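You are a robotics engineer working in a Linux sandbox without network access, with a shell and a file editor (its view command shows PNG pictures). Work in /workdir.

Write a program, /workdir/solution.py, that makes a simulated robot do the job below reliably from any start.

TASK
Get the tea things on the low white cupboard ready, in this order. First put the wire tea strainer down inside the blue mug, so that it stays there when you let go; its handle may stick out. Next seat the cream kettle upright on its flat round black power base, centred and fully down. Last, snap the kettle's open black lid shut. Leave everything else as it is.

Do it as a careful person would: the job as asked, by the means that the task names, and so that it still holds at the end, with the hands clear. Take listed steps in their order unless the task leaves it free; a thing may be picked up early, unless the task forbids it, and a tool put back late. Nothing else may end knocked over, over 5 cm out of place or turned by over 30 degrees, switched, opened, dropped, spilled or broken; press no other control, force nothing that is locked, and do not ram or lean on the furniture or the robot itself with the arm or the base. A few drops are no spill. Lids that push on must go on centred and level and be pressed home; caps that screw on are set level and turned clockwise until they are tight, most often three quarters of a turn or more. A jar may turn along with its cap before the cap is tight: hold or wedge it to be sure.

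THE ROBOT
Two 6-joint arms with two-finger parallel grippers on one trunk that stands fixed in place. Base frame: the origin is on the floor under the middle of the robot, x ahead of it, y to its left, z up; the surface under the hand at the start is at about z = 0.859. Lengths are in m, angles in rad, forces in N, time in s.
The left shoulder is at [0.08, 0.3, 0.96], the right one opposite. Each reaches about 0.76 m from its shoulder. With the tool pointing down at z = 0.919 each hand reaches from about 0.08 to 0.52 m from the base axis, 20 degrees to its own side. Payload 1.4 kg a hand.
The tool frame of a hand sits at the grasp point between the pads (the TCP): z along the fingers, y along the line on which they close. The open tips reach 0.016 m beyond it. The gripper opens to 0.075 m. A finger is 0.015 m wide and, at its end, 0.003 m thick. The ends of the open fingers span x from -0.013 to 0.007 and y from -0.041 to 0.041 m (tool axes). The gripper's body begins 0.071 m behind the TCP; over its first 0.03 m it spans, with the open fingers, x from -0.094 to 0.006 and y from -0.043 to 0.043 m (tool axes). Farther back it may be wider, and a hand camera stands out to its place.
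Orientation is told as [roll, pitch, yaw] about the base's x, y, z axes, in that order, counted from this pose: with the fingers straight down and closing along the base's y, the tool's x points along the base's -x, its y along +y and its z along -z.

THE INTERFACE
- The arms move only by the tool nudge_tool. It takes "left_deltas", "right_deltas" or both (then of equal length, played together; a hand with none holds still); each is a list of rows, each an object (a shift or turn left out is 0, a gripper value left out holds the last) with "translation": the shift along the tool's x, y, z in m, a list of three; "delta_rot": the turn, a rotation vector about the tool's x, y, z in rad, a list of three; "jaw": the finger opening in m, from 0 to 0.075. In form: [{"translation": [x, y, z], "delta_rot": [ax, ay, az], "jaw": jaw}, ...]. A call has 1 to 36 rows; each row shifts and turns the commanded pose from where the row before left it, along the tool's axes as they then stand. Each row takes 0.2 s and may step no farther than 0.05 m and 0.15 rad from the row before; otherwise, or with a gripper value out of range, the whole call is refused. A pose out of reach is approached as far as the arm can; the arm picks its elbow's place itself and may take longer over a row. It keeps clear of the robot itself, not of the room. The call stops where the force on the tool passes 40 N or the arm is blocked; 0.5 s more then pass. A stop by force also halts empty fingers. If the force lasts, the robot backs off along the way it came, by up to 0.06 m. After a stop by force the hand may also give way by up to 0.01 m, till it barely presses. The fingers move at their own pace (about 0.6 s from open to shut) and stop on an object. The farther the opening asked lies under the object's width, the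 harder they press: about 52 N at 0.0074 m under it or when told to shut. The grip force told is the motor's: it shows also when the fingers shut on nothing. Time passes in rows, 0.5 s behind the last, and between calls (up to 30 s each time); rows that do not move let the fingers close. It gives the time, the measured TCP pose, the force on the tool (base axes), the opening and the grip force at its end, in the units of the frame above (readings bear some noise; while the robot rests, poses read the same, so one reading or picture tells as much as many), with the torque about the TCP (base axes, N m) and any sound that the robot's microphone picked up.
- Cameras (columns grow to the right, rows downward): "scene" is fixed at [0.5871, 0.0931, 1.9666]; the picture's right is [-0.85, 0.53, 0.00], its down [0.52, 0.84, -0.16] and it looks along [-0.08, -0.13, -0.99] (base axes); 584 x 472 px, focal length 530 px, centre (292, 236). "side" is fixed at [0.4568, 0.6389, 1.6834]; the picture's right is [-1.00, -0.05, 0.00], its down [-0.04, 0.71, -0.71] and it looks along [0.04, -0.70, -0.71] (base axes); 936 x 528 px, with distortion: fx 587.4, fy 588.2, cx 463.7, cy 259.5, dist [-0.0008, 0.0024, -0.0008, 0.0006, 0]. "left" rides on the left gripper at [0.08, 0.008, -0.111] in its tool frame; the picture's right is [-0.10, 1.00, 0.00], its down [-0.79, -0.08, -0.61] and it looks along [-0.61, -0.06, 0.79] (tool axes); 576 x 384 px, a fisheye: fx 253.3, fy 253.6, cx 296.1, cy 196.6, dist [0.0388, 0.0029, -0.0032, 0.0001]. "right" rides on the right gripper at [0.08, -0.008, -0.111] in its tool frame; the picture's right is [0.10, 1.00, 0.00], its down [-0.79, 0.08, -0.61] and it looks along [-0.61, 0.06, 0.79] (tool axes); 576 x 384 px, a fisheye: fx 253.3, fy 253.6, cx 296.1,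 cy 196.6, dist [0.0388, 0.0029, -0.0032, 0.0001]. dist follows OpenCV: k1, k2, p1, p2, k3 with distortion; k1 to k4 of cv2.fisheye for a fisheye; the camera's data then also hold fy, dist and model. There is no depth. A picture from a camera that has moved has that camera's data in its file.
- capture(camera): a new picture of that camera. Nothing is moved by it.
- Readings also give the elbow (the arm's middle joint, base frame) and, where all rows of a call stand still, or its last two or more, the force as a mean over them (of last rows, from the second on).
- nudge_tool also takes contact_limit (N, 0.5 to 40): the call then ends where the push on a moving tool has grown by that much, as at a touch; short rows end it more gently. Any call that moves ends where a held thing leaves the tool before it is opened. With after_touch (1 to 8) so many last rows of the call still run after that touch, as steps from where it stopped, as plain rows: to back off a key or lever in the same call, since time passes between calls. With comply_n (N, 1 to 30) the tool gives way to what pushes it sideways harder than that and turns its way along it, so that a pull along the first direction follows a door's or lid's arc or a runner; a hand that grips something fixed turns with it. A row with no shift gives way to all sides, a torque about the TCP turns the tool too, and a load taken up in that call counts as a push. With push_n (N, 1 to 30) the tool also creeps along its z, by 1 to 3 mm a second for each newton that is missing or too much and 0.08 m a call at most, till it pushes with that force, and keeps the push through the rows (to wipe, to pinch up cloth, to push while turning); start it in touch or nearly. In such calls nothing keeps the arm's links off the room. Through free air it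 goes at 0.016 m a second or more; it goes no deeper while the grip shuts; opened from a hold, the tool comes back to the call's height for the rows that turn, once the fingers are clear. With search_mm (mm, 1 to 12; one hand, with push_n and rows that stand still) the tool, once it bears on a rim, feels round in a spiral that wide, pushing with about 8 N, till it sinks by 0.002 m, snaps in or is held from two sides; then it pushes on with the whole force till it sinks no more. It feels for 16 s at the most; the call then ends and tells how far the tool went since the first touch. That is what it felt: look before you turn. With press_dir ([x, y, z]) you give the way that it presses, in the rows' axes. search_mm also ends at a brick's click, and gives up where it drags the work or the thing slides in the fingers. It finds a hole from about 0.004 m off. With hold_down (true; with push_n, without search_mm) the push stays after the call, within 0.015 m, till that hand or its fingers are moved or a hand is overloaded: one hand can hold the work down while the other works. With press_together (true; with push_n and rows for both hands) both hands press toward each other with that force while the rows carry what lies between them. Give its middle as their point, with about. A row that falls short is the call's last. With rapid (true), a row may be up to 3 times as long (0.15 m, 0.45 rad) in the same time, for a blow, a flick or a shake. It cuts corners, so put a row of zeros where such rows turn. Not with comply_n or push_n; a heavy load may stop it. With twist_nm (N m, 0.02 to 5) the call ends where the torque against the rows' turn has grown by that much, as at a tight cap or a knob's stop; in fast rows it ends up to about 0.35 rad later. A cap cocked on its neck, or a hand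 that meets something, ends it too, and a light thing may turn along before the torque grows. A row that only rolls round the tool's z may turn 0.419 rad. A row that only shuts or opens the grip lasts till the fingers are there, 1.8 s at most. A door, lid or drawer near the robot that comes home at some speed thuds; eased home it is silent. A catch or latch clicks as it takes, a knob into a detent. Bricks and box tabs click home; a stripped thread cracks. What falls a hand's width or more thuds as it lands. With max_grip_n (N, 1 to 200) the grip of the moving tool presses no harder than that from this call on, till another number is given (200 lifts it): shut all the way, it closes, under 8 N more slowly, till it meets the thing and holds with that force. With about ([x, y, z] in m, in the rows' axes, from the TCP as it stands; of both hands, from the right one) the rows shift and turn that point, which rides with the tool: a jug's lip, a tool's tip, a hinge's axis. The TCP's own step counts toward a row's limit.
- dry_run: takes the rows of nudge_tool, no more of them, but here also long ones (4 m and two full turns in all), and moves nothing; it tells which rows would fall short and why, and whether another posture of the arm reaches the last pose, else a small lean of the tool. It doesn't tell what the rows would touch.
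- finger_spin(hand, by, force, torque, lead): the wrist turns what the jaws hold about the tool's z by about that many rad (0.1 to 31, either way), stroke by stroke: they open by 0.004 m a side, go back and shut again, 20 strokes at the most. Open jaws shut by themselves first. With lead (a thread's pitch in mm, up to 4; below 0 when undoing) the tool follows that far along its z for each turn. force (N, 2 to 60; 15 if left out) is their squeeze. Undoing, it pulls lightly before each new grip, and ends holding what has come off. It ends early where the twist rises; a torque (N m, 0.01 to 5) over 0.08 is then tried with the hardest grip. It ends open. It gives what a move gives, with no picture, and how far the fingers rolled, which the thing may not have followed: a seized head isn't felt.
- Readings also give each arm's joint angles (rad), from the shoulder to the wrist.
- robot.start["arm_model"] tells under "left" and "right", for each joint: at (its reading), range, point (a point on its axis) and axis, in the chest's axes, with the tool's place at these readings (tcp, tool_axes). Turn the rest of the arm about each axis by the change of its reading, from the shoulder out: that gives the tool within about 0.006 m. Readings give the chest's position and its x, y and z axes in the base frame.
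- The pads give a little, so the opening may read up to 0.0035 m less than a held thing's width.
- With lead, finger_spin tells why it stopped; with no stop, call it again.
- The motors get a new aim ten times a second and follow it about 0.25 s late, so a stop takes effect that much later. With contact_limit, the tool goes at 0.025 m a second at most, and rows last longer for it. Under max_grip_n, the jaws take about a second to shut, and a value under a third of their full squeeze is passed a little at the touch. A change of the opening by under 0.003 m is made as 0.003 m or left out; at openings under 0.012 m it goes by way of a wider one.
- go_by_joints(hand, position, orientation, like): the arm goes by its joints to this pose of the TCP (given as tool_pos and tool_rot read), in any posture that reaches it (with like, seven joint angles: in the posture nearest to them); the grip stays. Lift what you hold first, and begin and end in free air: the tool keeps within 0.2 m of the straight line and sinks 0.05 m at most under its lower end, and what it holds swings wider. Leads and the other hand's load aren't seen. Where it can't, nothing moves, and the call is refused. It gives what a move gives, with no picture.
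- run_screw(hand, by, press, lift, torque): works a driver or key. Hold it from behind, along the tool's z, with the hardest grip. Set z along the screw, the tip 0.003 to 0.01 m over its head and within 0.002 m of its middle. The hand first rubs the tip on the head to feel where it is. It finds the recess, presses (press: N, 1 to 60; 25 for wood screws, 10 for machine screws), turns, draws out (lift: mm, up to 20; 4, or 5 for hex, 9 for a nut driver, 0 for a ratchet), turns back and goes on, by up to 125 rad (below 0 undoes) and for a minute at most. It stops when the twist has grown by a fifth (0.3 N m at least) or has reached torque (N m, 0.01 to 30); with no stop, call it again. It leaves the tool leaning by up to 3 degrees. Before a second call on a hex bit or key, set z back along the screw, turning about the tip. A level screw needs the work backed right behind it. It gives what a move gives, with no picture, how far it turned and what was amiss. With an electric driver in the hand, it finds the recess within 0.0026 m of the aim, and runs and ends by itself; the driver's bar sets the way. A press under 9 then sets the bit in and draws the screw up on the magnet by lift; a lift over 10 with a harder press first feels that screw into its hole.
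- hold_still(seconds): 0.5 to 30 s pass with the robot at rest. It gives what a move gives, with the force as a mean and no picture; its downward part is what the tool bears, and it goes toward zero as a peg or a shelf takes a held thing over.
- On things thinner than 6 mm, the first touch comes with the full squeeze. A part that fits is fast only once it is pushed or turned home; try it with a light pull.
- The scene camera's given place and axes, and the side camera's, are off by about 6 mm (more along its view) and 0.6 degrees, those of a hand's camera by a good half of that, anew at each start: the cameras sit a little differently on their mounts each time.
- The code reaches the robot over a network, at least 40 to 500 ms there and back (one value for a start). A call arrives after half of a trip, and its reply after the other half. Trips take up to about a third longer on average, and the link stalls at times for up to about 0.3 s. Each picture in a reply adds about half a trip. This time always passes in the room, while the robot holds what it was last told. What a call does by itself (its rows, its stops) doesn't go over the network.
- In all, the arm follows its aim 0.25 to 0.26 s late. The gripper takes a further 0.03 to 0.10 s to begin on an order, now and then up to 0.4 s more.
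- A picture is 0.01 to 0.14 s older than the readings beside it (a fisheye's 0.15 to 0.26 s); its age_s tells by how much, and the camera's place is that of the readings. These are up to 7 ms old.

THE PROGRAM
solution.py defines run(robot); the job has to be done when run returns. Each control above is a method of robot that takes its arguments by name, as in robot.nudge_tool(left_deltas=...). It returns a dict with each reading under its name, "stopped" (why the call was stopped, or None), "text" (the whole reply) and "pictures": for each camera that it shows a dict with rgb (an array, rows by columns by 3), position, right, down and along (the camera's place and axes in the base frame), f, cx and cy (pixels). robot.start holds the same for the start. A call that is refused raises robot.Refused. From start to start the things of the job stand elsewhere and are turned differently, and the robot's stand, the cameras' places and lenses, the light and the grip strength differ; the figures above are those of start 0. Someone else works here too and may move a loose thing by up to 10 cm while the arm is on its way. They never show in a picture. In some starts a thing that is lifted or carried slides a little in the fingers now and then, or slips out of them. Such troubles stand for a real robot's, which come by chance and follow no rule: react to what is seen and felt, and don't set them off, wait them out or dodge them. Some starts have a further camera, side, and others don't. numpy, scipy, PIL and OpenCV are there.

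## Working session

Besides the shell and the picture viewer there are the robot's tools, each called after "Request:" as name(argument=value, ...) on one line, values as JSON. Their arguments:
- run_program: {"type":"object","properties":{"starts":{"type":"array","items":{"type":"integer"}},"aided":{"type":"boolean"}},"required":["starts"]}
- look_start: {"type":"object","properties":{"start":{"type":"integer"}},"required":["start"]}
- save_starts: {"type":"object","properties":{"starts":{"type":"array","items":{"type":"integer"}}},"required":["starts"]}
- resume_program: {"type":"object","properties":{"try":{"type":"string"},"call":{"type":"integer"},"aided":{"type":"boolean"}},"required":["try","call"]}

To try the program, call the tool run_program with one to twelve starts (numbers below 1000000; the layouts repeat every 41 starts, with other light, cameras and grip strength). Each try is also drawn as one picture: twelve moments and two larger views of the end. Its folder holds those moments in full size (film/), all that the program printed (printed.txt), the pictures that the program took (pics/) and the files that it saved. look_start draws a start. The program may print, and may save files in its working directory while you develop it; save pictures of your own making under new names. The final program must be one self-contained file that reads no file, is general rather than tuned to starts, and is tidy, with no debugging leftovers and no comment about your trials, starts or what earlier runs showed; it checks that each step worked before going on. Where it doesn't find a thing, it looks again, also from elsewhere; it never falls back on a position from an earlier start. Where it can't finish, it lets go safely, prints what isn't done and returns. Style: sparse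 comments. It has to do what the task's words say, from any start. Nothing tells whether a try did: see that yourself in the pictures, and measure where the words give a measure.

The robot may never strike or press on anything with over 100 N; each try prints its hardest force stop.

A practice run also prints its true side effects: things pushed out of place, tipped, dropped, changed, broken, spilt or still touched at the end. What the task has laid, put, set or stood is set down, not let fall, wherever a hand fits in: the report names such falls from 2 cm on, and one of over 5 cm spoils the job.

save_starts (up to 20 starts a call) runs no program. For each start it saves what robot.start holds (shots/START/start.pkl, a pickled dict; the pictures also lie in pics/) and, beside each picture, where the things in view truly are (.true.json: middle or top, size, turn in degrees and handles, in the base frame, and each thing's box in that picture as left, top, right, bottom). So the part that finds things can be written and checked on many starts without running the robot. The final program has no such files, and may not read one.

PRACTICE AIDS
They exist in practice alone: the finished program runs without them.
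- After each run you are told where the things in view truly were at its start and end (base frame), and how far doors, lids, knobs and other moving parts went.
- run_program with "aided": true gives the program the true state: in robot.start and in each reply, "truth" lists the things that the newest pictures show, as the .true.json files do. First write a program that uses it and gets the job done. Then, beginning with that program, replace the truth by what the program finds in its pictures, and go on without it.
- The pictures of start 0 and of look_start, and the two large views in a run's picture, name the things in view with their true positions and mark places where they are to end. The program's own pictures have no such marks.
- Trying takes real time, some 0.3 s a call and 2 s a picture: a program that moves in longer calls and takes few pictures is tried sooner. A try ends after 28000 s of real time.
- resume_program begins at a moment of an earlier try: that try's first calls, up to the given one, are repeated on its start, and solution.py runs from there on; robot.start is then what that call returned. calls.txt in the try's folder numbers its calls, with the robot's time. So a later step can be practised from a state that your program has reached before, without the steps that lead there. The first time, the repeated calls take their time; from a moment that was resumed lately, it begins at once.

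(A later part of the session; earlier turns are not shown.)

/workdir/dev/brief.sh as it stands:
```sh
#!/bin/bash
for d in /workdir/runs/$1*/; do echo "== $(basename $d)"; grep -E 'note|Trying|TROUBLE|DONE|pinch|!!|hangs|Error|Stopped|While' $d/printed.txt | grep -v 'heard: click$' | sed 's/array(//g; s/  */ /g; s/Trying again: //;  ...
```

```bash
cd /workdir; for s in 287 312; do grep -B2 -A3 "out of reach" runs/068_start$s/printed.txt | cut -c1-600; done; grep -h "out of reach, app" runs/06[78]*/printed.txt | wc -l; cat src/a_kin.py
```

```text
8 t48 r dip_strainer ba100/3 st97/6 j17.0 in[ 87   1 -31]
9 t56 r dip_strainer st99/6 j17.0 in[ 87   1 -31]
  !! right hand out of reach, approached as far as the arm can: row 1 (row 1: the arm can't take that pose from this posture; short by 0.0 m and 0.052 rad) [-0.518, -0.321, 0.0, 1.602, 1.196, 1.436, -0.173] [0.311, 1.066, 0.0, 1.049, -0.726, 1.588, -0.005]
10 t76 r dip_strainer ke4/1
11 t83 s strainer_is_in 
== put_strainer_in_mug t83
14 t85 r dip_strainer st77/7 j16.3 in[69  0 19]
15 t93 r dip_strainer st66/7 j16.1 in[69  0 19]
  !! right hand out of reach, approached as far as the arm can: row 1 (row 1: the arm can't take that pose from this posture; short by 0.0 m and 0.052 rad) [-0.513, -0.333, 0.0, 1.616, 1.187, 1.443, -0.169] [0.307, 0.742, 0.0, 1.403, -0.447, 1.517, -0.012]
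16 t119 r dip_strainer st52/4
17 t124 s strainer_is_in mu39/10
== put_strainer_in_mug t124
3
"""Puts the tea strainer in the mug, seats the kettle on its base and snaps its lid shut."""

import cv2
import numpy as np
from scipy.spatial.transform import Rotation

TABLE = 0.86
UP = np.array([0.0, 0.0, 1.0])
SIDE = {"left": 1, "right": -1}

# ---------------------------------------------------------------- geometry


def unit(v):
    v = np.asarray(v, float)
    return v / np.maximum(np.linalg.norm(v, axis=-1, keepdims=True), 1e-9)


def turn(vector):
    return Rotation.from_rotvec(vector).as_matrix()


def turn_of(matrix):
    return Rotation.from_matrix(matrix).as_rotvec()


def heading(angle):
    angle = np.asarray(angle, float)
    return np.stack([np.cos(angle), np.sin(angle), 0 * angle], -1)


def wrap(angle):
    return (angle + np.pi) % (2 * np.pi) - np.pi


def pose(position, axes):
    position, axes = np.asarray(position, float), np.asarray(axes, float)
    T = np.zeros(np.broadcast_shapes(position.shape[:-1], axes.shape[:-2]) + (4, 4))
    T[..., :3, :3], T[..., :3, 3], T[..., 3, 3] = axes, position, 1
    return T


def place(T, points):
    return np.asarray(points, float) @ np.swapaxes(T[..., :3, :3], -1, -2) + T[..., None, :3, 3]


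def spot(T, point):
    return T[..., :3, :3] @ np.asarray(point, float) + T[..., :3, 3]


def shifted(T, vector):
    return pose(T[..., :3, 3] + vector, T[..., :3, :3])


def backed(T, distance):
    return shifted(T, -distance * T[..., :3, 2])


def standing(x, y, yaw=0.0):
    return pose([x, y, TABLE], turn(UP * yaw))


def combinations(*choices):
    return [grid.ravel() for grid in np.meshgrid(*choices, indexing="ij")]


def tool_axes(yaw, dip, roll=0.0):
    """Fingers point along the heading yaw, dip below level; with no roll the camera hangs below."""
    yaw, dip, roll = np.broadcast_arrays(yaw, dip, roll)
    c, s = np.cos(dip)[..., None], np.sin(dip)[..., None]
    z = heading(yaw) * c - UP * s
    x = -heading(yaw) * s - UP * c
    x = x * np.cos(roll)[..., None] + np.cross(z, x) * np.sin(roll)[..., None]
    return np.stack([x, np.cross(z, x), z], -1)


def between(A, B, step=0.03, angle=0.1):
    """Poses on the straight way from A (left out) to B."""
    w, d = turn_of(A[:3, :3].T @ B[:3, :3]), B[:3, 3] - A[:3, 3]
    n = max(1, int(np.ceil(max(np.linalg.norm(d) / step, np.linalg.norm(w) / angle))))
    k = np.arange(1, n + 1)[:, None] / n
    return pose(A[:3, 3] + k * d, A[:3, :3] @ turn(k * w))


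# ---------------------------------------------------------------- arm kinematics

UPPER, FORE, WRIST, ELBOW_KINK = 0.264, 0.2523, 0.074, 0.24
WRIST_IN_TOOL = np.array([-0.044, 0.0, -0.1663])
FINGERS_DOWN = np.diag([-1.0, 1.0, -1.0])
Q_LOW = np.array([-2.0, -1.53, 0.40, -1.535, -1.535, -2.059])
Q_HIGH = np.array([2.0, 2.05, 3.05, 1.535, 1.535, 2.059])


def arm_root(hand):
    return np.array([0.06, 0.3 * SIDE[hand], 0.96])


def forward(hand, q):
    """Tool pose, and shoulder, elbow, wrist pitch joint, wrist centre and wrist motor direction."""
    q = np.moveaxis(np.asarray(q, float), -1, 0)
    out, across = heading(q[0]), heading(q[0] + np.pi / 2)

    def ray(a):
        return out * np.sin(a)[..., None] + UP * np.cos(a)[..., None]

    pitch = q[1] + q[2] + q[3]
    shoulder = arm_root(hand) + 0.02 * out
    elbow = shoulder + UPPER * ray(q[1])
    knuckle = elbow + FORE * ray(q[1] + q[2] - ELBOW_KINK)
    wrist = knuckle + WRIST * ray(pitch)
    z = ray(pitch) * np.cos(q[4])[..., None] + across * np.sin(q[4])[..., None]
    x0 = ray(pitch + np.pi / 2)
    x = x0 * np.cos(q[5])[..., None] + np.cross(z, x0) * np.sin(q[5])[..., None]
    axes = np.stack([x, np.cross(z, x), z], -1)
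    return pose(wrist - axes @ WRIST_IN_TOOL, axes), (shoulder, elbow, knuckle, wrist, -x0)


def inverse(hand, T):
    """Joint angles and their least distance from a limit (below 0: out of reach)."""
    x, z = T[..., :3, 0], T[..., :3, 2]
    w = spot(T, WRIST_IN_TOOL) - arm_root(hand)
    yaw = np.arctan2(w[..., 1], w[..., 0])
    out = heading(yaw)
    pitch = np.arctan2((z * out).sum(-1), z[..., 2]) % (2 * np.pi)
    swing = np.arcsin(np.clip((z * heading(yaw + np.pi / 2)).sum(-1), -1, 1))
    x0 = out * np.cos(pitch)[..., None] - UP * np.sin(pitch)[..., None]
    roll = np.arctan2((np.cross(x0, x) * z).sum(-1), (x0 * x).sum(-1))
    r = np.hypot(w[..., 0], w[..., 1]) - 0.02 - WRIST * np.sin(pitch)
    h = w[..., 2] - WRIST * np.cos(pitch)
    bend = np.arccos(np.clip((r * r + h * h - UPPER**2 - FORE**2) / (2 * UPPER * FORE), -1, 1))
    lift = np.arctan2(r, h) - np.arctan2(FORE * np.sin(bend), UPPER + FORE * np.cos(bend))
    q = np.stack([yaw, lift, bend + ELBOW_KINK, pitch - lift - bend - ELBOW_KINK, swing, roll], -1)
    return q, np.minimum(q - Q_LOW, Q_HIGH - q).min(-1)


def read_pose(reply, hand):
    axes = Rotation.from_euler("xyz", reply[hand + "_tool_rot"]).as_matrix() @ FINGERS_DOWN
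    return pose(reply[hand + "_tool_pos"], axes)


def rows_along(start, path):
    rows = []
    for A, B in zip([start, *path[:-1]], path):
        step = np.linalg.inv(A) @ B
        rows.append({"translation": step[:3, 3].tolist(), "delta_rot": turn_of(step[:3, :3]).tolist()})
    return rows
```

```bash
cd /workdir; cp -r src keep/src_068
```

```text
(no output)
```

Request:
run_program(starts=[288,290,291,293,294,295,296,300,301,302])

```text
start 288: the program ran to its end; ended at 236 s after 155 calls; force stops 0; side effects: none; picture: runs/069_start288/film.png
truly, at the start (base frame, m): tea strainer middle [0.375, -0.207, 0.884], turned -84.0 degrees; mug top [0.581, -0.149, 0.867], turned 173.0 degrees; kettle middle [0.459, 0.04, 0.958], turned 167.0 degrees; kettle base top [0.666, 0.159, 0.877], turned -40.0 degrees; kettle lid middle [0.438, 0.044, 1.116], turned to 81.9 degrees (shut 0.0, open 82.0); blender speed dial middle [0.427, -0.34, 0.945], turned to 0.0 degrees (shut 0.0, open 120.0); kettle switch middle [0.457, 0.139, 0.882], turned to -0.0 degrees (shut 0.0, open 14.0); right cupboard door middle [0.317, -0.294, 0.67], turned to 0.0 degrees (shut 0.0, open 108.0); blender middle [0.52, -0.34, 0.935], turned -90.0 degrees; blender drive middle [0.52, -0.34, 1.006], turned to 0.0 degrees (shut 0.0, open 180.0); left cupboard door middle [0.317, 0.154, 0.67], turned to 0.0 degrees (shut 0.0, open 108.0); blender jug middle [0.52, -0.365, 1.113], turned -90.0 degrees; kettle base middle [0.666, 0.159, 0.871], turned -40.0 degrees; mug middle [0.563, -0.147, 0.907], turned 173.0 degrees; blender lid middle [0.52, -0.34, 1.222], turned -90.0 degrees; blender cord middle [0.712, -0.24, 0.889]
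truly, at the end (base frame, m): tea strainer middle [0.603, -0.137, 0.957], turned -146.0 degrees; mug top [0.586, -0.148, 0.867], turned 175.0 degrees; kettle middle [0.635, 0.165, 0.974], turned 167.0 degrees; kettle base top [0.666, 0.159, 0.877], turned -40.0 degrees; kettle lid middle [0.662, 0.158, 1.075], turned to -0.0 degrees (shut 0.0, open 82.0); blender speed dial middle [0.427, -0.34, 0.945], turned to 0.0 degrees (shut 0.0, open 120.0); blender jug middle [0.52, -0.365, 1.113], turned -90.0 degrees; blender lid middle [0.52, -0.34, 1.222], turned -90.0 degrees; blender drive middle [0.52, -0.34, 1.006], turned to 0.0 degrees (shut 0.0, open 180.0); blender middle [0.52, -0.34, 0.935], turned -90.0 degrees; kettle switch middle [0.634, 0.264, 0.898], turned to 0.0 degrees (shut 0.0, open 14.0)
truly, parts that move: kettle lid turns from 0 (shut) to 82 (open) degrees: 81.9 at the start, -0 to 81.9 on the way, -0 at the end; blender speed dial turns from 0 (shut) to 120 (open) degrees: 0 at the start, 0 to 0 on the way, 0 at the end; kettle switch turns from 0 (shut) to 14 (open) degrees: -0 at the start, -0 to -0 on the way, 0 at the end; right cupboard door turns from 0 (shut) to 108 (open) degrees: 0 at the start, 0 to 0 on the way, 0 at the end; blender drive turns from 0 (shut) to 180 (open) degrees: 0 at the start, 0 to 0 on the way, 0 at the end; left cupboard door turns from 0 (shut) to 108 (open) degrees: 0 at the start, 0 to 0 on the way, 0 at the end
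                                                                                                                                                                                                                                                                                                                                                                                                                                                                                                                                                                                                                                                                                                                                                                                                                                                                                                                                                                                                                                                                                                                                                                                                                                                                                                                                                                                                                                                                                                                                                                                                                                                                                                                                                                                                                                                                                                                                                                                                                                                                                                                                                                                                                                                                                                                                                                                                                                                                                                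                                                                                                  .

start 290: the program ran to its end; ended at 281 s after 167 calls; force stops 0; side effects: none; picture: runs/069_start290/film.png
truly, at the start (base frame, m): tea strainer middle [0.422, -0.2, 0.884], turned -85.0 degrees; mug top [0.603, -0.118, 0.867], turned -180.0 degrees; kettle middle [0.501, 0.049, 0.958], turned 164.0 degrees; kettle base top [0.641, 0.319, 0.877], turned -73.0 degrees; kettle lid middle [0.48, 0.054, 1.116], turned to 81.9 degrees (shut 0.0, open 82.0); blender speed dial middle [0.477, -0.29, 0.945], turned to 0.0 degrees (shut 0.0, open 120.0); kettle switch middle [0.504, 0.148, 0.882], turned to -0.0 degrees (shut 0.0, open 14.0); right cupboard door middle [0.367, -0.244, 0.67], turned to 0.0 degrees (shut 0.0, open 108.0); left cupboard door middle [0.367, 0.204, 0.67], turned to 0.0 degrees (shut 0.0, open 108.0); kettle base middle [0.641, 0.319, 0.871], turned -73.0 degrees; blender middle [0.57, -0.29, 0.935], turned -90.0 degrees; blender jug middle [0.57, -0.315, 1.113], turned -90.0 degrees; mug middle [0.585, -0.118, 0.907], turned -180.0 degrees; kettle base cord middle [0.794, 0.212, 0.896]; blender lid middle [0.57, -0.29, 1.222], turned -90.0 degrees
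truly, at the end (base frame, m): tea strainer middle [0.62, -0.103, 0.947], turned -136.0 degrees; mug top [0.605, -0.118, 0.867], turned -177.0 degrees; kettle middle [0.611, 0.319, 0.974], turned -178.0 degrees; kettle lid middle [0.639, 0.319, 1.075], turned to -0.0 degrees (shut 0.0, open 82.0); blender speed dial middle [0.477, -0.29, 0.945], turned to 0.0 degrees (shut 0.0, open 120.0); blender jug middle [0.57, -0.315, 1.113], turned -90.0 degrees; blender lid middle [0.57, -0.29, 1.222], turned -90.0 degrees; kettle switch middle [0.584, 0.415, 0.898], turned to 0.0 degrees (shut 0.0, open 14.0); blender middle [0.57, -0.29, 0.935], turned -90.0 degrees; kettle base middle [0.641, 0.319, 0.871], turned -73.0 degrees
truly, parts that move: kettle lid turns from 0 (shut) to 82 (open) degrees: 81.9 at the start, -0 to 82 on the way, -0 at the end; blender speed dial turns from 0 (shut) to 120 (open) degrees: 0 at the start, 0 to 0 on the way, 0 at the end; kettle switch turns from 0 (shut) to 14 (open) degrees: -0 at the start, -0 to -0 on the way, 0 at the end; right cupboard door turns from 0 (shut) to 108 (open) degrees: 0 at the start, 0 to 0 on the way, 0 at the end; left cupboard door turns from 0 (shut) to 108 (open) degrees: 0 at the start, 0 to 0 on the way, 0 at the end
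                                                                                                                                                                                                                                                                                                                                                                                                                                                                                                                                                                                                                                                                                                                                                                                                                                                                                                                                                                                                                                                                                                                                                                                                                                                                                                                                                                                                                                                                                                                                                                                                                                                                                                                                                                                                                                                                                                                                                                                                                                                                                                                                                                                                                                                                                                                                                                                                                                                                                                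                                                                                                  .

start 291: the program ran to its end; ended at 261 s after 151 calls; force stops 0; side effects: none; picture: runs/069_start291/film.png
truly, at the start (base frame, m): tea strainer middle [0.44, -0.13, 0.884], turned -90.0 degrees; mug top [0.584, -0.143, 0.867], turned 175.0 degrees; kettle middle [0.5, 0.096, 0.958], turned -180.0 degrees; kettle base top [0.616, 0.291, 0.877], turned 178.0 degrees; kettle lid middle [0.478, 0.095, 1.116], turned to 81.9 degrees (shut 0.0, open 82.0); kettle switch middle [0.476, 0.193, 0.882], turned to -0.0 degrees (shut 0.0, open 14.0); blender speed dial middle [0.477, -0.29, 0.945], turned to 0.0 degrees (shut 0.0, open 120.0); kettle base middle [0.616, 0.291, 0.871], turned 178.0 degrees; right cupboard door middle [0.367, -0.244, 0.67], turned to 0.0 degrees (shut 0.0, open 108.0); left cupboard door middle [0.367, 0.204, 0.67], turned to 0.0 degrees (shut 0.0, open 108.0); blender middle [0.57, -0.29, 0.935], turned -90.0 degrees; blender drive middle [0.57, -0.29, 1.006], turned to 0.0 degrees (shut 0.0, open 180.0); mug middle [0.566, -0.141, 0.907], turned 175.0 degrees; blender jug middle [0.57, -0.315, 1.113], turned -90.0 degrees; kettle base cord middle [0.71, 0.133, 0.899]; blender lid middle [0.57, -0.29, 1.222], turned -90.0 degrees
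truly, at the end (base frame, m): tea strainer middle [0.6, -0.149, 0.952], turned 159.0 degrees; mug top [0.584, -0.143, 0.867], turned 175.0 degrees; kettle middle [0.588, 0.29, 0.974], turned 179.0 degrees; kettle base top [0.616, 0.291, 0.877], turned 178.0 degrees; kettle lid middle [0.616, 0.289, 1.075], turned to -0.0 degrees (shut 0.0, open 82.0); blender speed dial middle [0.477, -0.29, 0.945], turned to 0.0 degrees (shut 0.0, open 120.0); blender jug middle [0.57, -0.315, 1.113], turned -90.0 degrees; blender lid middle [0.57, -0.29, 1.222], turned -90.0 degrees; blender drive middle [0.57, -0.29, 1.006], turned to 0.0 degrees (shut 0.0, open 180.0); kettle switch middle [0.567, 0.387, 0.898], turned to 0.0 degrees (shut 0.0, open 14.0); blender middle [0.57, -0.29, 0.935], turned -90.0 degrees; kettle base middle [0.616, 0.291, 0.871], turned 178.0 degrees
truly, parts that move: kettle lid turns from 0 (shut) to 82 (open) degrees: 81.9 at the start, -0 to 81.9 on the way, -0 at the end; kettle switch turns from 0 (shut) to 14 (open) degrees: -0 at the start, -0 to -0 on the way, 0 at the end; blender speed dial turns from 0 (shut) to 120 (open) degrees: 0 at the start, 0 to 0 on the way, 0 at the end; right cupboard door turns from 0 (shut) to 108 (open) degrees: 0 at the start, 0 to 0 on the way, 0 at the end; left cupboard door turns from 0 (shut) to 108 (open) degrees: 0 at the start, 0 to 0 on the way, 0 at the end; blender drive turns from 0 (shut) to 180 (open) degrees: 0 at the start, 0 to 0 on the way, 0 at the end
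                                                                                                                                                                                                                                                                                                                                                                                                                                                                                                                                                                                                                                                                                                                                                                                                                                                                                                                                                                                                                                                                                                                                                                                                                                                                                                                                                                                                                                                                                                                                                                                                                                                                                                                                                                                                                                                                                                                                                                                                                                                                                                                                                                                                                                                                                                                                                                                                                                                                                                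                                                                                                  .

start 293: the program ran to its end; ended at 252 s after 181 calls; force stops 0; side effects: none; picture: runs/069_start293/film.png
truly, at the start (base frame, m): tea strainer middle [0.49, -0.23, 0.884], turned -90.0 degrees; mug top [0.628, -0.184, 0.867], turned -96.0 degrees; kettle middle [0.527, -0.008, 0.958], turned 172.0 degrees; kettle base top [0.591, 0.226, 0.877], turned -95.0 degrees; kettle lid middle [0.505, -0.005, 1.116], turned to 81.9 degrees (shut 0.0, open 82.0); blender speed dial middle [0.527, -0.39, 0.945], turned to 0.0 degrees (shut 0.0, open 120.0); kettle base middle [0.591, 0.226, 0.871], turned -95.0 degrees; right cupboard door middle [0.417, -0.344, 0.67], turned to 0.0 degrees (shut 0.0, open 108.0); kettle switch middle [0.516, 0.091, 0.882], turned to -0.0 degrees (shut 0.0, open 14.0); blender middle [0.62, -0.39, 0.935], turned -90.0 degrees; mug middle [0.626, -0.202, 0.907], turned -96.0 degrees; left cupboard door middle [0.417, 0.104, 0.67], turned to 0.0 degrees (shut 0.0, open 108.0); blender jug middle [0.62, -0.415, 1.113], turned -90.0 degrees; blender lid middle [0.62, -0.39, 1.222], turned -90.0 degrees; blender cord middle [0.812, -0.29, 0.889]; kettle base cord middle [0.785, 0.1, 0.901]
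truly, at the end (base frame, m): tea strainer middle [0.644, -0.185, 0.954], turned -168.0 degrees; mug top [0.628, -0.188, 0.867], turned -99.0 degrees; kettle middle [0.565, 0.228, 0.974], turned 173.0 degrees; kettle base top [0.591, 0.226, 0.877], turned -95.0 degrees; kettle lid middle [0.592, 0.224, 1.075], turned to -0.0 degrees (shut 0.0, open 82.0); blender speed dial middle [0.527, -0.39, 0.945], turned to 0.0 degrees (shut 0.0, open 120.0); blender jug middle [0.62, -0.415, 1.113], turned -90.0 degrees; kettle switch middle [0.553, 0.327, 0.898], turned to 0.0 degrees (shut 0.0, open 14.0); blender lid middle [0.62, -0.39, 1.222], turned -90.0 degrees; blender middle [0.62, -0.39, 0.935], turned -90.0 degrees; kettle base middle [0.591, 0.226, 0.871], turned -95.0 degrees
truly, parts that move: kettle lid turns from 0 (shut) to 82 (open) degrees: 81.9 at the start, -0 to 82 on the way, -0 at the end; blender speed dial turns from 0 (shut) to 120 (open) degrees: 0 at the start, 0 to 0 on the way, 0 at the end; right cupboard door turns from 0 (shut) to 108 (open) degrees: 0 at the start, 0 to 0 on the way, 0 at the end; kettle switch turns from 0 (shut) to 14 (open) degrees: -0 at the start, -0 to -0 on the way, 0 at the end; left cupboard door turns from 0 (shut) to 108 (open) degrees: 0 at the start, 0 to 0 on the way, 0 at the end
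                                                                                                                                                                                                                                                                                                                                                                                                                                                                                                                                                                                                                                                                                                                                                                                                                                                                                                                                                                                                                                                                                                                                                                                                                                                                                                                                                                                                                                                                                                                                                                                                                                                                                                                                                                                                                                                                                                                                                                                                                                                                                                                                                                                                                                                                                                                                                                                                                                                                                                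                                                                                                  .

start 294: the program ran to its end; ended at 231 s after 155 calls; force stops 0; side effects: none; picture: runs/069_start294/film.png
truly, at the start (base frame, m): tea strainer middle [0.44, -0.13, 0.884], turned -90.0 degrees; mug top [0.593, -0.114, 0.867], turned 155.0 degrees; kettle middle [0.519, 0.07, 0.958], turned -180.0 degrees; kettle base top [0.702, 0.293, 0.877], turned 133.0 degrees; kettle lid middle [0.497, 0.069, 1.116], turned to 81.9 degrees (shut 0.0, open 82.0); kettle switch middle [0.495, 0.167, 0.882], turned to -0.0 degrees (shut 0.0, open 14.0); blender speed dial middle [0.477, -0.29, 0.945], turned to 0.0 degrees (shut 0.0, open 120.0); right cupboard door middle [0.367, -0.244, 0.67], turned to 0.0 degrees (shut 0.0, open 108.0); left cupboard door middle [0.367, 0.204, 0.67], turned to 0.0 degrees (shut 0.0, open 108.0); blender middle [0.57, -0.29, 0.935], turned -90.0 degrees; blender drive middle [0.57, -0.29, 1.006], turned to 0.0 degrees (shut 0.0, open 180.0); kettle base middle [0.702, 0.293, 0.871], turned 133.0 degrees; blender jug middle [0.57, -0.315, 1.113], turned -90.0 degrees; mug middle [0.577, -0.106, 0.907], turned 155.0 degrees; kettle base cord middle [0.712, 0.156, 0.902]; blender lid middle [0.57, -0.29, 1.222], turned -90.0 degrees
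truly, at the end (base frame, m): tea strainer middle [0.614, -0.105, 0.952], turned -159.0 degrees; mug top [0.598, -0.111, 0.867], turned 160.0 degrees; kettle middle [0.672, 0.292, 0.974], turned 178.0 degrees; kettle base top [0.702, 0.293, 0.877], turned 133.0 degrees; kettle lid middle [0.7, 0.291, 1.075], turned to -0.0 degrees (shut 0.0, open 82.0); blender speed dial middle [0.477, -0.29, 0.945], turned to 0.0 degrees (shut 0.0, open 120.0); blender jug middle [0.57, -0.315, 1.113], turned -90.0 degrees; blender lid middle [0.57, -0.29, 1.222], turned -90.0 degrees; blender drive middle [0.57, -0.29, 1.006], turned to 0.0 degrees (shut 0.0, open 180.0); blender middle [0.57, -0.29, 0.935], turned -90.0 degrees; kettle switch middle [0.65, 0.389, 0.898], turned to 0.0 degrees (shut 0.0, open 14.0)
truly, parts that move: kettle lid turns from 0 (shut) to 82 (open) degrees: 81.9 at the start, -0 to 82 on the way, -0 at the end; kettle switch turns from 0 (shut) to 14 (open) degrees: -0 at the start, -0 to -0 on the way, 0 at the end; blender speed dial turns from 0 (shut) to 120 (open) degrees: 0 at the start, 0 to 0 on the way, 0 at the end; right cupboard door turns from 0 (shut) to 108 (open) degrees: 0 at the start, 0 to 0 on the way, 0 at the end; left cupboard door turns from 0 (shut) to 108 (open) degrees: 0 at the start, 0 to 0 on the way, 0 at the end; blender drive turns from 0 (shut) to 180 (open) degrees: 0 at the start, 0 to 0 on the way, 0 at the end
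                                                                                                                                                                                                                                                                                                                                                                                                                                                                                                                                                                                                                                                                                                                                                                                                                                                                                                                                                                                                                                                                                                                                                                                                                                                                                                                                                                                                                                                                                                                                                                                                                                                                                                                                                                                                                                                                                                                                                                                                                                                                                                                                                                                                                                                                                                                                                                                                                                                                                                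                                                                                                  .

start 295: the program ran to its end; ended at 204 s after 153 calls; force stops 0; side effects: none; picture: runs/069_start295/film.png
truly, at the start (base frame, m): tea strainer middle [0.44, -0.23, 0.884], turned -90.0 degrees; mug top [0.645, -0.188, 0.867], turned 172.0 degrees; kettle middle [0.519, -0.03, 0.958], turned -180.0 degrees; kettle base top [0.609, 0.233, 0.877], turned -138.0 degrees; kettle lid middle [0.497, -0.031, 1.116], turned to 81.9 degrees (shut 0.0, open 82.0); blender speed dial middle [0.477, -0.39, 0.945], turned to 0.0 degrees (shut 0.0, open 120.0); kettle base middle [0.609, 0.233, 0.871], turned -138.0 degrees; right cupboard door middle [0.367, -0.344, 0.67], turned to 0.0 degrees (shut 0.0, open 108.0); kettle switch middle [0.495, 0.067, 0.882], turned to -0.0 degrees (shut 0.0, open 14.0); blender middle [0.57, -0.39, 0.935], turned -90.0 degrees; left cupboard door middle [0.367, 0.104, 0.67], turned to 0.0 degrees (shut 0.0, open 108.0); blender jug middle [0.57, -0.415, 1.113], turned -90.0 degrees; mug middle [0.627, -0.186, 0.907], turned 172.0 degrees; kettle base cord middle [0.752, 0.057, 0.889]; blender lid middle [0.57, -0.39, 1.222], turned -90.0 degrees
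truly, at the end (base frame, m): tea strainer middle [0.664, -0.183, 0.953], turned -147.0 degrees; mug top [0.651, -0.19, 0.867], turned 173.0 degrees; kettle middle [0.576, 0.235, 0.974], turned 173.0 degrees; kettle base top [0.609, 0.233, 0.877], turned -138.0 degrees; kettle lid middle [0.604, 0.231, 1.075], turned to -0.0 degrees (shut 0.0, open 82.0); blender speed dial middle [0.477, -0.39, 0.945], turned to 0.0 degrees (shut 0.0, open 120.0); blender jug middle [0.57, -0.415, 1.113], turned -90.0 degrees; blender lid middle [0.57, -0.39, 1.222], turned -90.0 degrees; blender middle [0.57, -0.39, 0.935], turned -90.0 degrees; kettle switch middle [0.564, 0.334, 0.898], turned to 0.0 degrees (shut 0.0, open 14.0)
truly, parts that move: kettle lid turns from 0 (shut) to 82 (open) degrees: 81.9 at the start, -0 to 82 on the way, -0 at the end; blender speed dial turns from 0 (shut) to 120 (open) degrees: 0 at the start, 0 to 0 on the way, 0 at the end; right cupboard door turns from 0 (shut) to 108 (open) degrees: 0 at the start, 0 to 0 on the way, 0 at the end; kettle switch turns from 0 (shut) to 14 (open) degrees: -0 at the start, -0 to -0 on the way, 0 at the end; left cupboard door turns from 0 (shut) to 108 (open) degrees: 0 at the start, 0 to 0 on the way, 0 at the end
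                                                                                                                                                                                                                                                                                                                                                                                                                                                                                                                                                                                                                                                                                                                                                                                                                                                                                                                                                                                                                                                                                                                                                                                                                                                                                                                                                                                                                                                                                                                                                                                                                                                                                                                                                                                                                                                                                                                                                                                                                                                                                                                                                                                                                                                                                                                                                                                                                                                                                                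                                                                                                  .

start 296: the program ran to its end; ended at 266 s after 162 calls; force stops 0; side effects: none; picture: runs/069_start296/film.png
truly, at the start (base frame, m): tea strainer middle [0.361, -0.194, 0.884], turned -93.0 degrees; mug top [0.556, -0.069, 0.867], turned -12.0 degrees; kettle middle [0.469, 0.07, 0.958], turned -180.0 degrees; kettle base top [0.563, 0.301, 0.877], turned -129.0 degrees; kettle lid middle [0.447, 0.069, 1.116], turned to 81.9 degrees (shut 0.0, open 82.0); kettle switch middle [0.445, 0.167, 0.882], turned to -0.0 degrees (shut 0.0, open 14.0); kettle base middle [0.563, 0.301, 0.871], turned -129.0 degrees; blender speed dial middle [0.427, -0.29, 0.945], turned to 0.0 degrees (shut 0.0, open 120.0); left cupboard door middle [0.317, 0.204, 0.67], turned to 0.0 degrees (shut 0.0, open 108.0); blender middle [0.52, -0.29, 0.935], turned -90.0 degrees; blender jug middle [0.52, -0.315, 1.113], turned -90.0 degrees; right cupboard door middle [0.317, -0.244, 0.67], turned to 0.0 degrees (shut 0.0, open 108.0); kettle base cord middle [0.719, 0.143, 0.889]; mug middle [0.574, -0.073, 0.907], turned -12.0 degrees; blender lid middle [0.52, -0.29, 1.222], turned -90.0 degrees; kettle base plug middle [0.778, 0.11, 1.02], turned -90.0 degrees
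truly, at the end (base frame, m): tea strainer middle [0.569, -0.062, 0.952], turned -153.0 degrees; mug top [0.554, -0.069, 0.867], turned -12.0 degrees; kettle middle [0.529, 0.299, 0.974], turned 180.0 degrees; kettle base top [0.563, 0.301, 0.877], turned -129.0 degrees; kettle lid middle [0.557, 0.298, 1.075], turned to -0.0 degrees (shut 0.0, open 82.0); blender speed dial middle [0.427, -0.29, 0.945], turned to 0.0 degrees (shut 0.0, open 120.0); blender jug middle [0.52, -0.315, 1.113], turned -90.0 degrees; blender lid middle [0.52, -0.29, 1.222], turned -90.0 degrees; kettle switch middle [0.506, 0.396, 0.898], turned to 0.0 degrees (shut 0.0, open 14.0); blender middle [0.52, -0.29, 0.935], turned -90.0 degrees; kettle base middle [0.563, 0.301, 0.871], turned -129.0 degrees
truly, parts that move: kettle lid turns from 0 (shut) to 82 (open) degrees: 81.9 at the start, -0 to 82 on the way, -0 at the end; kettle switch turns from 0 (shut) to 14 (open) degrees: -0 at the start, -0 to -0 on the way, 0 at the end; blender speed dial turns from 0 (shut) to 120 (open) degrees: 0 at the start, 0 to 0 on the way, 0 at the end; left cupboard door turns from 0 (shut) to 108 (open) degrees: 0 at the start, 0 to 0 on the way, 0 at the end; right cupboard door turns from 0 (shut) to 108 (open) degrees: 0 at the start, 0 to 0 on the way, 0 at the end
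                                                                                                                                                                                                                                                                                                                                                                                                                                                                                                                                                                                                                                                                                                                                                                                                                                                                                                                                                                                                                                                                                                                                                                                                                                                                                                                                                                                                                                                                                                                                                                                                                                                                                                                                                                                                                                                                                                                                                                                                                                                                                                                                                                                                                                                                                                                                                                                                                                                                                                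                                                                                                  .

start 300: the program ran to its end; ended at 231 s after 143 calls; force stops 0; side effects: none; picture: runs/069_start300/film.png
truly, at the start (base frame, m): tea strainer middle [0.469, -0.296, 0.884], turned -77.0 degrees; mug top [0.598, -0.23, 0.867], turned 94.0 degrees; kettle middle [0.568, -0.031, 0.958], turned 180.0 degrees; kettle base top [0.725, 0.082, 0.877], turned 161.0 degrees; kettle lid middle [0.546, -0.031, 1.116], turned to 82.0 degrees (shut 0.0, open 82.0); kettle switch middle [0.544, 0.066, 0.882], turned to 0.0 degrees (shut 0.0, open 14.0); blender speed dial middle [0.527, -0.39, 0.945], turned to 0.0 degrees (shut 0.0, open 120.0); left cupboard door middle [0.417, 0.104, 0.67], turned to 0.0 degrees (shut 0.0, open 108.0); right cupboard door middle [0.417, -0.344, 0.67], turned to 0.0 degrees (shut 0.0, open 108.0); blender middle [0.62, -0.39, 0.935], turned -90.0 degrees; blender drive middle [0.62, -0.39, 1.006], turned to 0.0 degrees (shut 0.0, open 180.0); kettle base middle [0.725, 0.082, 0.871], turned 161.0 degrees; blender jug middle [0.62, -0.415, 1.113], turned -90.0 degrees; mug middle [0.597, -0.212, 0.907], turned 94.0 degrees
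truly, at the end (base frame, m): tea strainer middle [0.616, -0.227, 0.952], turned -170.0 degrees; mug top [0.6, -0.23, 0.867], turned 96.0 degrees; kettle middle [0.694, 0.089, 0.974], turned 161.0 degrees; kettle base top [0.725, 0.082, 0.877], turned 161.0 degrees; kettle lid middle [0.72, 0.08, 1.075], turned to -0.0 degrees (shut 0.0, open 82.0); blender speed dial middle [0.527, -0.39, 0.945], turned to 0.0 degrees (shut 0.0, open 120.0); blender jug middle [0.62, -0.415, 1.113], turned -90.0 degrees; blender lid middle [0.62, -0.39, 1.222], turned -90.0 degrees; blender drive middle [0.62, -0.39, 1.006], turned to 0.0 degrees (shut 0.0, open 180.0); blender middle [0.62, -0.39, 0.935], turned -90.0 degrees; mug middle [0.598, -0.212, 0.907], turned 96.0 degrees
truly, parts that move: kettle lid turns from 0 (shut) to 82 (open) degrees: 82 at the start, -0 to 82 on the way, -0 at the end; kettle switch turns from 0 (shut) to 14 (open) degrees: 0 at the start, 0 to 0 on the way, 0 at the end; blender speed dial turns from 0 (shut) to 120 (open) degrees: 0 at the start, 0 to 0 on the way, 0 at the end; left cupboard door turns from 0 (shut) to 108 (open) degrees: 0 at the start, 0 to 0 on the way, 0 at the end; right cupboard door turns from 0 (shut) to 108 (open) degrees: 0 at the start, 0 to 0 on the way, 0 at the end; blender drive turns from 0 (shut) to 180 (open) degrees: 0 at the start, 0 to 0 on the way, 0 at the end
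                                                                                                                                                                                                                                                                                                                                                                                                                                                                                                                                                                                                                                                                                                                                                                                                                                                                                                                                                                                                                                                                                                                                                                                                                                                                                                                                                                                                                                                                                                                                                                                                                                                                                                                                                                                                                                                                                                                                                                                                                                                                                                                                                                                                                                                                                                                                                                                                                                                                                                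                                                                                                  .

start 301: the program ran to its end; ended at 265 s after 181 calls; force stops 0; side effects: none; picture: runs/069_start301/film.png
truly, at the start (base frame, m): tea strainer middle [0.44, -0.18, 0.884], turned -90.0 degrees; mug top [0.554, -0.15, 0.867], turned -105.0 degrees; kettle middle [0.517, 0.019, 0.958], turned 180.0 degrees; kettle base top [0.678, 0.134, 0.877], turned -55.0 degrees; kettle lid middle [0.495, 0.018, 1.116], turned to 82.0 degrees (shut 0.0, open 82.0); blender speed dial middle [0.477, -0.34, 0.945], turned to 0.0 degrees (shut 0.0, open 120.0); kettle switch middle [0.493, 0.115, 0.882], turned to 0.0 degrees (shut 0.0, open 14.0); right cupboard door middle [0.367, -0.294, 0.67], turned to 0.0 degrees (shut 0.0, open 108.0); left cupboard door middle [0.367, 0.154, 0.67], turned to 0.0 degrees (shut 0.0, open 108.0); blender middle [0.57, -0.34, 0.935], turned -90.0 degrees; mug middle [0.549, -0.167, 0.907], turned -105.0 degrees; blender drive middle [0.57, -0.34, 1.006], turned to 0.0 degrees (shut 0.0, open 180.0); kettle base middle [0.678, 0.134, 0.871], turned -55.0 degrees; blender jug middle [0.57, -0.365, 1.113], turned -90.0 degrees; blender lid middle [0.57, -0.34, 1.222], turned -90.0 degrees
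truly, at the end (base frame, m): tea strainer middle [0.577, -0.139, 0.948], turned -151.0 degrees; mug top [0.56, -0.148, 0.867], turned -107.0 degrees; kettle middle [0.647, 0.143, 0.974], turned 165.0 degrees; kettle base top [0.678, 0.134, 0.877], turned -54.0 degrees; kettle lid middle [0.674, 0.135, 1.075], turned to -0.0 degrees (shut 0.0, open 82.0); blender speed dial middle [0.477, -0.34, 0.945], turned to 0.0 degrees (shut 0.0, open 120.0); blender jug middle [0.57, -0.365, 1.113], turned -90.0 degrees; blender drive middle [0.57, -0.34, 1.006], turned to 0.0 degrees (shut 0.0, open 180.0); blender lid middle [0.57, -0.34, 1.222], turned -90.0 degrees; blender middle [0.57, -0.34, 0.935], turned -90.0 degrees; mug middle [0.554, -0.165, 0.907], turned -107.0 degrees; kettle switch middle [0.649, 0.242, 0.898], turned to 0.0 degrees (shut 0.0, open 14.0)
truly, parts that move: kettle lid turns from 0 (shut) to 82 (open) degrees: 82 at the start, -0 to 82 on the way, -0 at the end; blender speed dial turns from 0 (shut) to 120 (open) degrees: 0 at the start, 0 to 0 on the way, 0 at the end; kettle switch turns from 0 (shut) to 14 (open) degrees: 0 at the start, 0 to 0 on the way, 0 at the end; right cupboard door turns from 0 (shut) to 108 (open) degrees: 0 at the start, 0 to 0 on the way, 0 at the end; left cupboard door turns from 0 (shut) to 108 (open) degrees: 0 at the start, 0 to 0 on the way, 0 at the end; blender drive turns from 0 (shut) to 180 (open) degrees: 0 at the start, 0 to 0 on the way, 0 at the end
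                                                                                                                                                                                                                                                                                                                                                                                                                                                                                                                                                                                                                                                                                                                                                                                                                                                                                                                                                                                                                                                                                                                                                                                                                                                                                                                                                                                                                                                                                                                                                                                                                                                                                                                                                                                                                                                                                                                                                                                                                                                                                                                                                                                                                                                                                                                                                                                                                                                                                                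                                                                                                  .

start 302: the program ran to its end; ended at 254 s after 185 calls; force stops 0; side effects: none; picture: runs/069_start302/film.png
truly, at the start (base frame, m): tea strainer middle [0.44, -0.18, 0.884], turned -90.0 degrees; mug top [0.593, -0.181, 0.867], turned -161.0 degrees; kettle middle [0.519, 0.015, 0.958], turned -4.0 degrees; kettle base top [0.624, 0.295, 0.877], turned -75.0 degrees; kettle lid middle [0.541, 0.014, 1.116], turned to 81.9 degrees (shut 0.0, open 82.0); blender speed dial middle [0.477, -0.34, 0.945], turned to 0.0 degrees (shut 0.0, open 120.0); right cupboard door middle [0.367, -0.294, 0.67], turned to 0.0 degrees (shut 0.0, open 108.0); kettle base middle [0.624, 0.295, 0.871], turned -75.0 degrees; left cupboard door middle [0.367, 0.154, 0.67], turned to 0.0 degrees (shut 0.0, open 108.0); blender middle [0.57, -0.34, 0.935], turned -90.0 degrees; blender drive middle [0.57, -0.34, 1.006], turned to 0.0 degrees (shut 0.0, open 180.0); mug middle [0.576, -0.187, 0.907], turned -161.0 degrees; kettle switch middle [0.537, -0.083, 0.882], turned to -0.0 degrees (shut 0.0, open 14.0); blender jug middle [0.57, -0.365, 1.113], turned -90.0 degrees; kettle base cord middle [0.78, 0.178, 0.903]; blender lid middle [0.57, -0.34, 1.222], turned -90.0 degrees
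truly, at the end (base frame, m): tea strainer middle [0.609, -0.189, 0.953], turned 151.0 degrees; mug top [0.593, -0.181, 0.867], turned -161.0 degrees; kettle middle [0.591, 0.295, 0.974], turned 179.0 degrees; kettle base top [0.624, 0.295, 0.877], turned -75.0 degrees; kettle lid middle [0.619, 0.294, 1.075], turned to -0.0 degrees (shut 0.0, open 82.0); blender speed dial middle [0.477, -0.34, 0.945], turned to 0.0 degrees (shut 0.0, open 120.0); blender jug middle [0.57, -0.365, 1.113], turned -90.0 degrees; blender lid middle [0.57, -0.34, 1.222], turned -90.0 degrees; blender drive middle [0.57, -0.34, 1.006], turned to 0.0 degrees (shut 0.0, open 180.0); kettle switch middle [0.57, 0.392, 0.898], turned to 0.0 degrees (shut 0.0, open 14.0); blender middle [0.57, -0.34, 0.935], turned -90.0 degrees; kettle base middle [0.624, 0.295, 0.871], turned -75.0 degrees; mug middle [0.576, -0.187, 0.907], turned -161.0 degrees
truly, parts that move: kettle lid turns from 0 (shut) to 82 (open) degrees: 81.9 at the start, -0 to 82 on the way, -0 at the end; blender speed dial turns from 0 (shut) to 120 (open) degrees: 0 at the start, 0 to 0 on the way, 0 at the end; right cupboard door turns from 0 (shut) to 108 (open) degrees: 0 at the start, 0 to 0 on the way, 0 at the end; left cupboard door turns from 0 (shut) to 108 (open) degrees: 0 at the start, 0 to 0 on the way, 0 at the end; blender drive turns from 0 (shut) to 180 (open) degrees: 0 at the start, 0 to 0 on the way, 0 at the end; kettle switch turns from 0 (shut) to 14 (open) degrees: -0 at the start, -0 to -0 on the way, 0 at the end
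                                                                                                                                                                                                                                                                                                                                                                                                                                                                                                                                                                                                                                                                                                                                                                                                                                                                                                                                                                                                                                                                                                                                                                                                                                                                                                                                                                                                                                                                                                                                                                                                                                                                                                                                                                                                                                                                                                                                                                                                                                                                                                                                                                                                                                                                                                                                                                                                                                                                                                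                                                                                                  .
```

```bash
cd /workdir; dev/brief.sh 069 60 30 | paste - - | cut -c1-420
```

```text
== 069_start288	 pinch right [0.08 1.45 0. 3.14]|the strainer isn't where it was.| pinch right [0.08 1.75 0. 3.14]| flat 2.0
== 069_start290	 pinch right [0.08 1.45 0. 3.14]|the strainer isn't where it was.| pinch right [0.07 1.75 0.34 3.14]| flat 0.3
== 069_start291	 pinch right [0.07 1.6 0.17 3.14]| fouled 5.9 [0.623 0.292 0.861]
== 069_start293	 pinch right [0.08 1.75 0. 3.14]| flat 4.0
== 069_start294	 pinch right [0.08 1.75 0. 3.14]| fouled 5.6 [0.709 0.286 0.858]
== 069_start295	 pinch right [0.08 1.75 0. 3.14]| flat 0.9
== 069_start296	 pinch right [0.08 1.45 0. 3.14]| !! stopped in row 5 (right hand): the held thing left the t|the strainer isn't in the fingers.| pinch right [0.08 1.45 0. 3.14]| flat 1.2
== 069_start300	 pinch right [0.08 1.45 0. 3.14]| flat 0.9
== 069_start301	 pinch right [0.08 1.75 0. 3.14]| !! stopped in row 4 (right hand): the held thing left the t|the right hand was stopped: stopped in row 4 (right hand): t| pinch right [0.07 1.75 0. 3.14]| !! right hand out of reach, approached as far as the arm ca| flat 0.1
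== 069_start302	 pinch right [0.07 1.75 0. 3.14]| flat 0.5
```

Request:
run_program(starts=[304,307,308,309,313,314,315,316,318,320])

```text
start 304: the program ran to its end; ended at 310 s after 185 calls; force stops 0; side effects: none; picture: runs/070_start304/film.png
truly, at the start (base frame, m): tea strainer middle [0.421, -0.186, 0.884], turned 80.0 degrees; mug top [0.606, -0.144, 0.867], turned -123.0 degrees; kettle middle [0.519, 0.02, 0.958], turned -180.0 degrees; kettle base top [0.615, 0.273, 0.877], turned -127.0 degrees; kettle lid middle [0.497, 0.019, 1.116], turned to 81.9 degrees (shut 0.0, open 82.0); blender speed dial middle [0.477, -0.34, 0.945], turned to 0.0 degrees (shut 0.0, open 120.0); kettle switch middle [0.495, 0.117, 0.882], turned to -0.0 degrees (shut 0.0, open 14.0); kettle base middle [0.615, 0.273, 0.871], turned -127.0 degrees; right cupboard door middle [0.367, -0.294, 0.67], turned to 0.0 degrees (shut 0.0, open 108.0); left cupboard door middle [0.367, 0.154, 0.67], turned to 0.0 degrees (shut 0.0, open 108.0); blender middle [0.57, -0.34, 0.935], turned -90.0 degrees; mug middle [0.596, -0.159, 0.907], turned -123.0 degrees; blender jug middle [0.57, -0.365, 1.113], turned -90.0 degrees; kettle base cord middle [0.767, 0.106, 0.889]; blender lid middle [0.57, -0.34, 1.222], turned -90.0 degrees
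truly, at the end (base frame, m): tea strainer middle [0.622, -0.14, 0.952], turned -164.0 degrees; mug top [0.606, -0.145, 0.867], turned -122.0 degrees; kettle middle [0.582, 0.273, 0.974], turned 178.0 degrees; kettle base top [0.615, 0.273, 0.877], turned -127.0 degrees; kettle lid middle [0.61, 0.271, 1.075], turned to -0.0 degrees (shut 0.0, open 82.0); blender speed dial middle [0.477, -0.34, 0.945], turned to 0.0 degrees (shut 0.0, open 120.0); blender jug middle [0.57, -0.365, 1.113], turned -90.0 degrees; blender lid middle [0.57, -0.34, 1.222], turned -90.0 degrees; blender middle [0.57, -0.34, 0.935], turned -90.0 degrees; kettle switch middle [0.562, 0.37, 0.898], turned to 0.0 degrees (shut 0.0, open 14.0); kettle base middle [0.615, 0.273, 0.871], turned -127.0 degrees
truly, parts that move: kettle lid turns from 0 (shut) to 82 (open) degrees: 81.9 at the start, -0 to 81.9 on the way, -0 at the end; blender speed dial turns from 0 (shut) to 120 (open) degrees: 0 at the start, 0 to 0 on the way, 0 at the end; kettle switch turns from 0 (shut) to 14 (open) degrees: -0 at the start, -0 to -0 on the way, 0 at the end; right cupboard door turns from 0 (shut) to 108 (open) degrees: 0 at the start, 0 to 0 on the way, 0 at the end; left cupboard door turns from 0 (shut) to 108 (open) degrees: 0 at the start, 0 to 0 on the way, 0 at the end
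                                                                                                                                                                                                                                                                                                                                                                                                                                                                                                                                                                                                                                                                                                                                                                                                                                                                                                                                                                                                                                                                                                                                                                                                                                                                                                                                                                                                                                                                                                                                                                                                                                                                                                                                                                                                                                                                                                                                                                                                                                                                                                                                                                                                                                                                                                                                                                                                                                                                                                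                                                                                                  .

start 307: the program ran to its end; ended at 360 s after 203 calls; force stops 0; side effects: none; picture: runs/070_start307/film.png
truly, at the start (base frame, m): tea strainer middle [0.406, -0.176, 0.884], turned 86.0 degrees; mug top [0.558, -0.135, 0.867], turned 8.0 degrees; kettle middle [0.517, 0.019, 0.958], turned 180.0 degrees; kettle base top [0.676, 0.133, 0.877], turned -116.0 degrees; kettle lid middle [0.495, 0.018, 1.116], turned to 82.0 degrees (shut 0.0, open 82.0); blender speed dial middle [0.477, -0.34, 0.945], turned to 0.0 degrees (shut 0.0, open 120.0); kettle switch middle [0.493, 0.115, 0.882], turned to -0.0 degrees (shut 0.0, open 14.0); right cupboard door middle [0.367, -0.294, 0.67], turned to 0.0 degrees (shut 0.0, open 108.0); left cupboard door middle [0.367, 0.154, 0.67], turned to 0.0 degrees (shut 0.0, open 108.0); blender middle [0.57, -0.34, 0.935], turned -90.0 degrees; mug middle [0.576, -0.132, 0.907], turned 8.0 degrees; kettle base middle [0.676, 0.133, 0.871], turned -116.0 degrees; blender jug middle [0.57, -0.365, 1.113], turned -90.0 degrees; blender lid middle [0.57, -0.34, 1.222], turned -90.0 degrees
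truly, at the end (base frame, m): tea strainer middle [0.566, -0.146, 0.951], turned 114.0 degrees; mug top [0.56, -0.131, 0.867], turned 10.0 degrees; kettle middle [0.647, 0.143, 0.974], turned 165.0 degrees; kettle base top [0.676, 0.133, 0.877], turned -116.0 degrees; kettle lid middle [0.674, 0.135, 1.075], turned to -0.0 degrees (shut 0.0, open 82.0); blender speed dial middle [0.477, -0.34, 0.945], turned to 0.0 degrees (shut 0.0, open 120.0); blender jug middle [0.57, -0.365, 1.113], turned -90.0 degrees; blender lid middle [0.57, -0.34, 1.222], turned -90.0 degrees; blender middle [0.57, -0.34, 0.935], turned -90.0 degrees
truly, parts that move: kettle lid turns from 0 (shut) to 82 (open) degrees: 82 at the start, -0 to 82 on the way, -0 at the end; blender speed dial turns from 0 (shut) to 120 (open) degrees: 0 at the start, 0 to 0 on the way, 0 at the end; kettle switch turns from 0 (shut) to 14 (open) degrees: -0 at the start, -0 to -0 on the way, 0 at the end; right cupboard door turns from 0 (shut) to 108 (open) degrees: 0 at the start, 0 to 0 on the way, 0 at the end; left cupboard door turns from 0 (shut) to 108 (open) degrees: 0 at the start, 0 to 0 on the way, 0 at the end
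                                                                                                                                                                                                                                                                                                                                                                                                                                                                                                                                                                                                                                                                                                                                                                                                                                                                                                                                                                                                                                                                                                                                                                                                                                                                                                                                                                                                                                                                                                                                                                                                                                                                                                                                                                                                                                                                                                                                                                                                                                                                                                                                                                                                                                                                                                                                                                                                                                                                                                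                                                                                                  .

start 308: the program ran to its end; ended at 215 s after 136 calls; force stops 0; side effects: none; picture: runs/070_start308/film.png
truly, at the start (base frame, m): tea strainer middle [0.39, -0.23, 0.884], turned -90.0 degrees; mug top [0.493, -0.168, 0.867], turned -100.0 degrees; kettle middle [0.467, -0.031, 0.958], turned -180.0 degrees; kettle base top [0.627, 0.084, 0.877], turned 176.0 degrees; kettle lid middle [0.445, -0.032, 1.116], turned to 82.0 degrees (shut 0.0, open 82.0); blender speed dial middle [0.427, -0.39, 0.945], turned to 0.0 degrees (shut 0.0, open 120.0); right cupboard door middle [0.317, -0.344, 0.67], turned to 0.0 degrees (shut 0.0, open 108.0); mug middle [0.49, -0.186, 0.907], turned -100.0 degrees; blender middle [0.52, -0.39, 0.935], turned -90.0 degrees; kettle switch middle [0.443, 0.065, 0.882], turned to 0.0 degrees (shut 0.0, open 14.0); left cupboard door middle [0.317, 0.104, 0.67], turned to 0.0 degrees (shut 0.0, open 108.0); blender jug middle [0.52, -0.415, 1.113], turned -90.0 degrees; kettle base middle [0.627, 0.084, 0.871], turned 176.0 degrees; blender lid middle [0.52, -0.39, 1.222], turned -90.0 degrees; blender cord middle [0.712, -0.29, 0.889]
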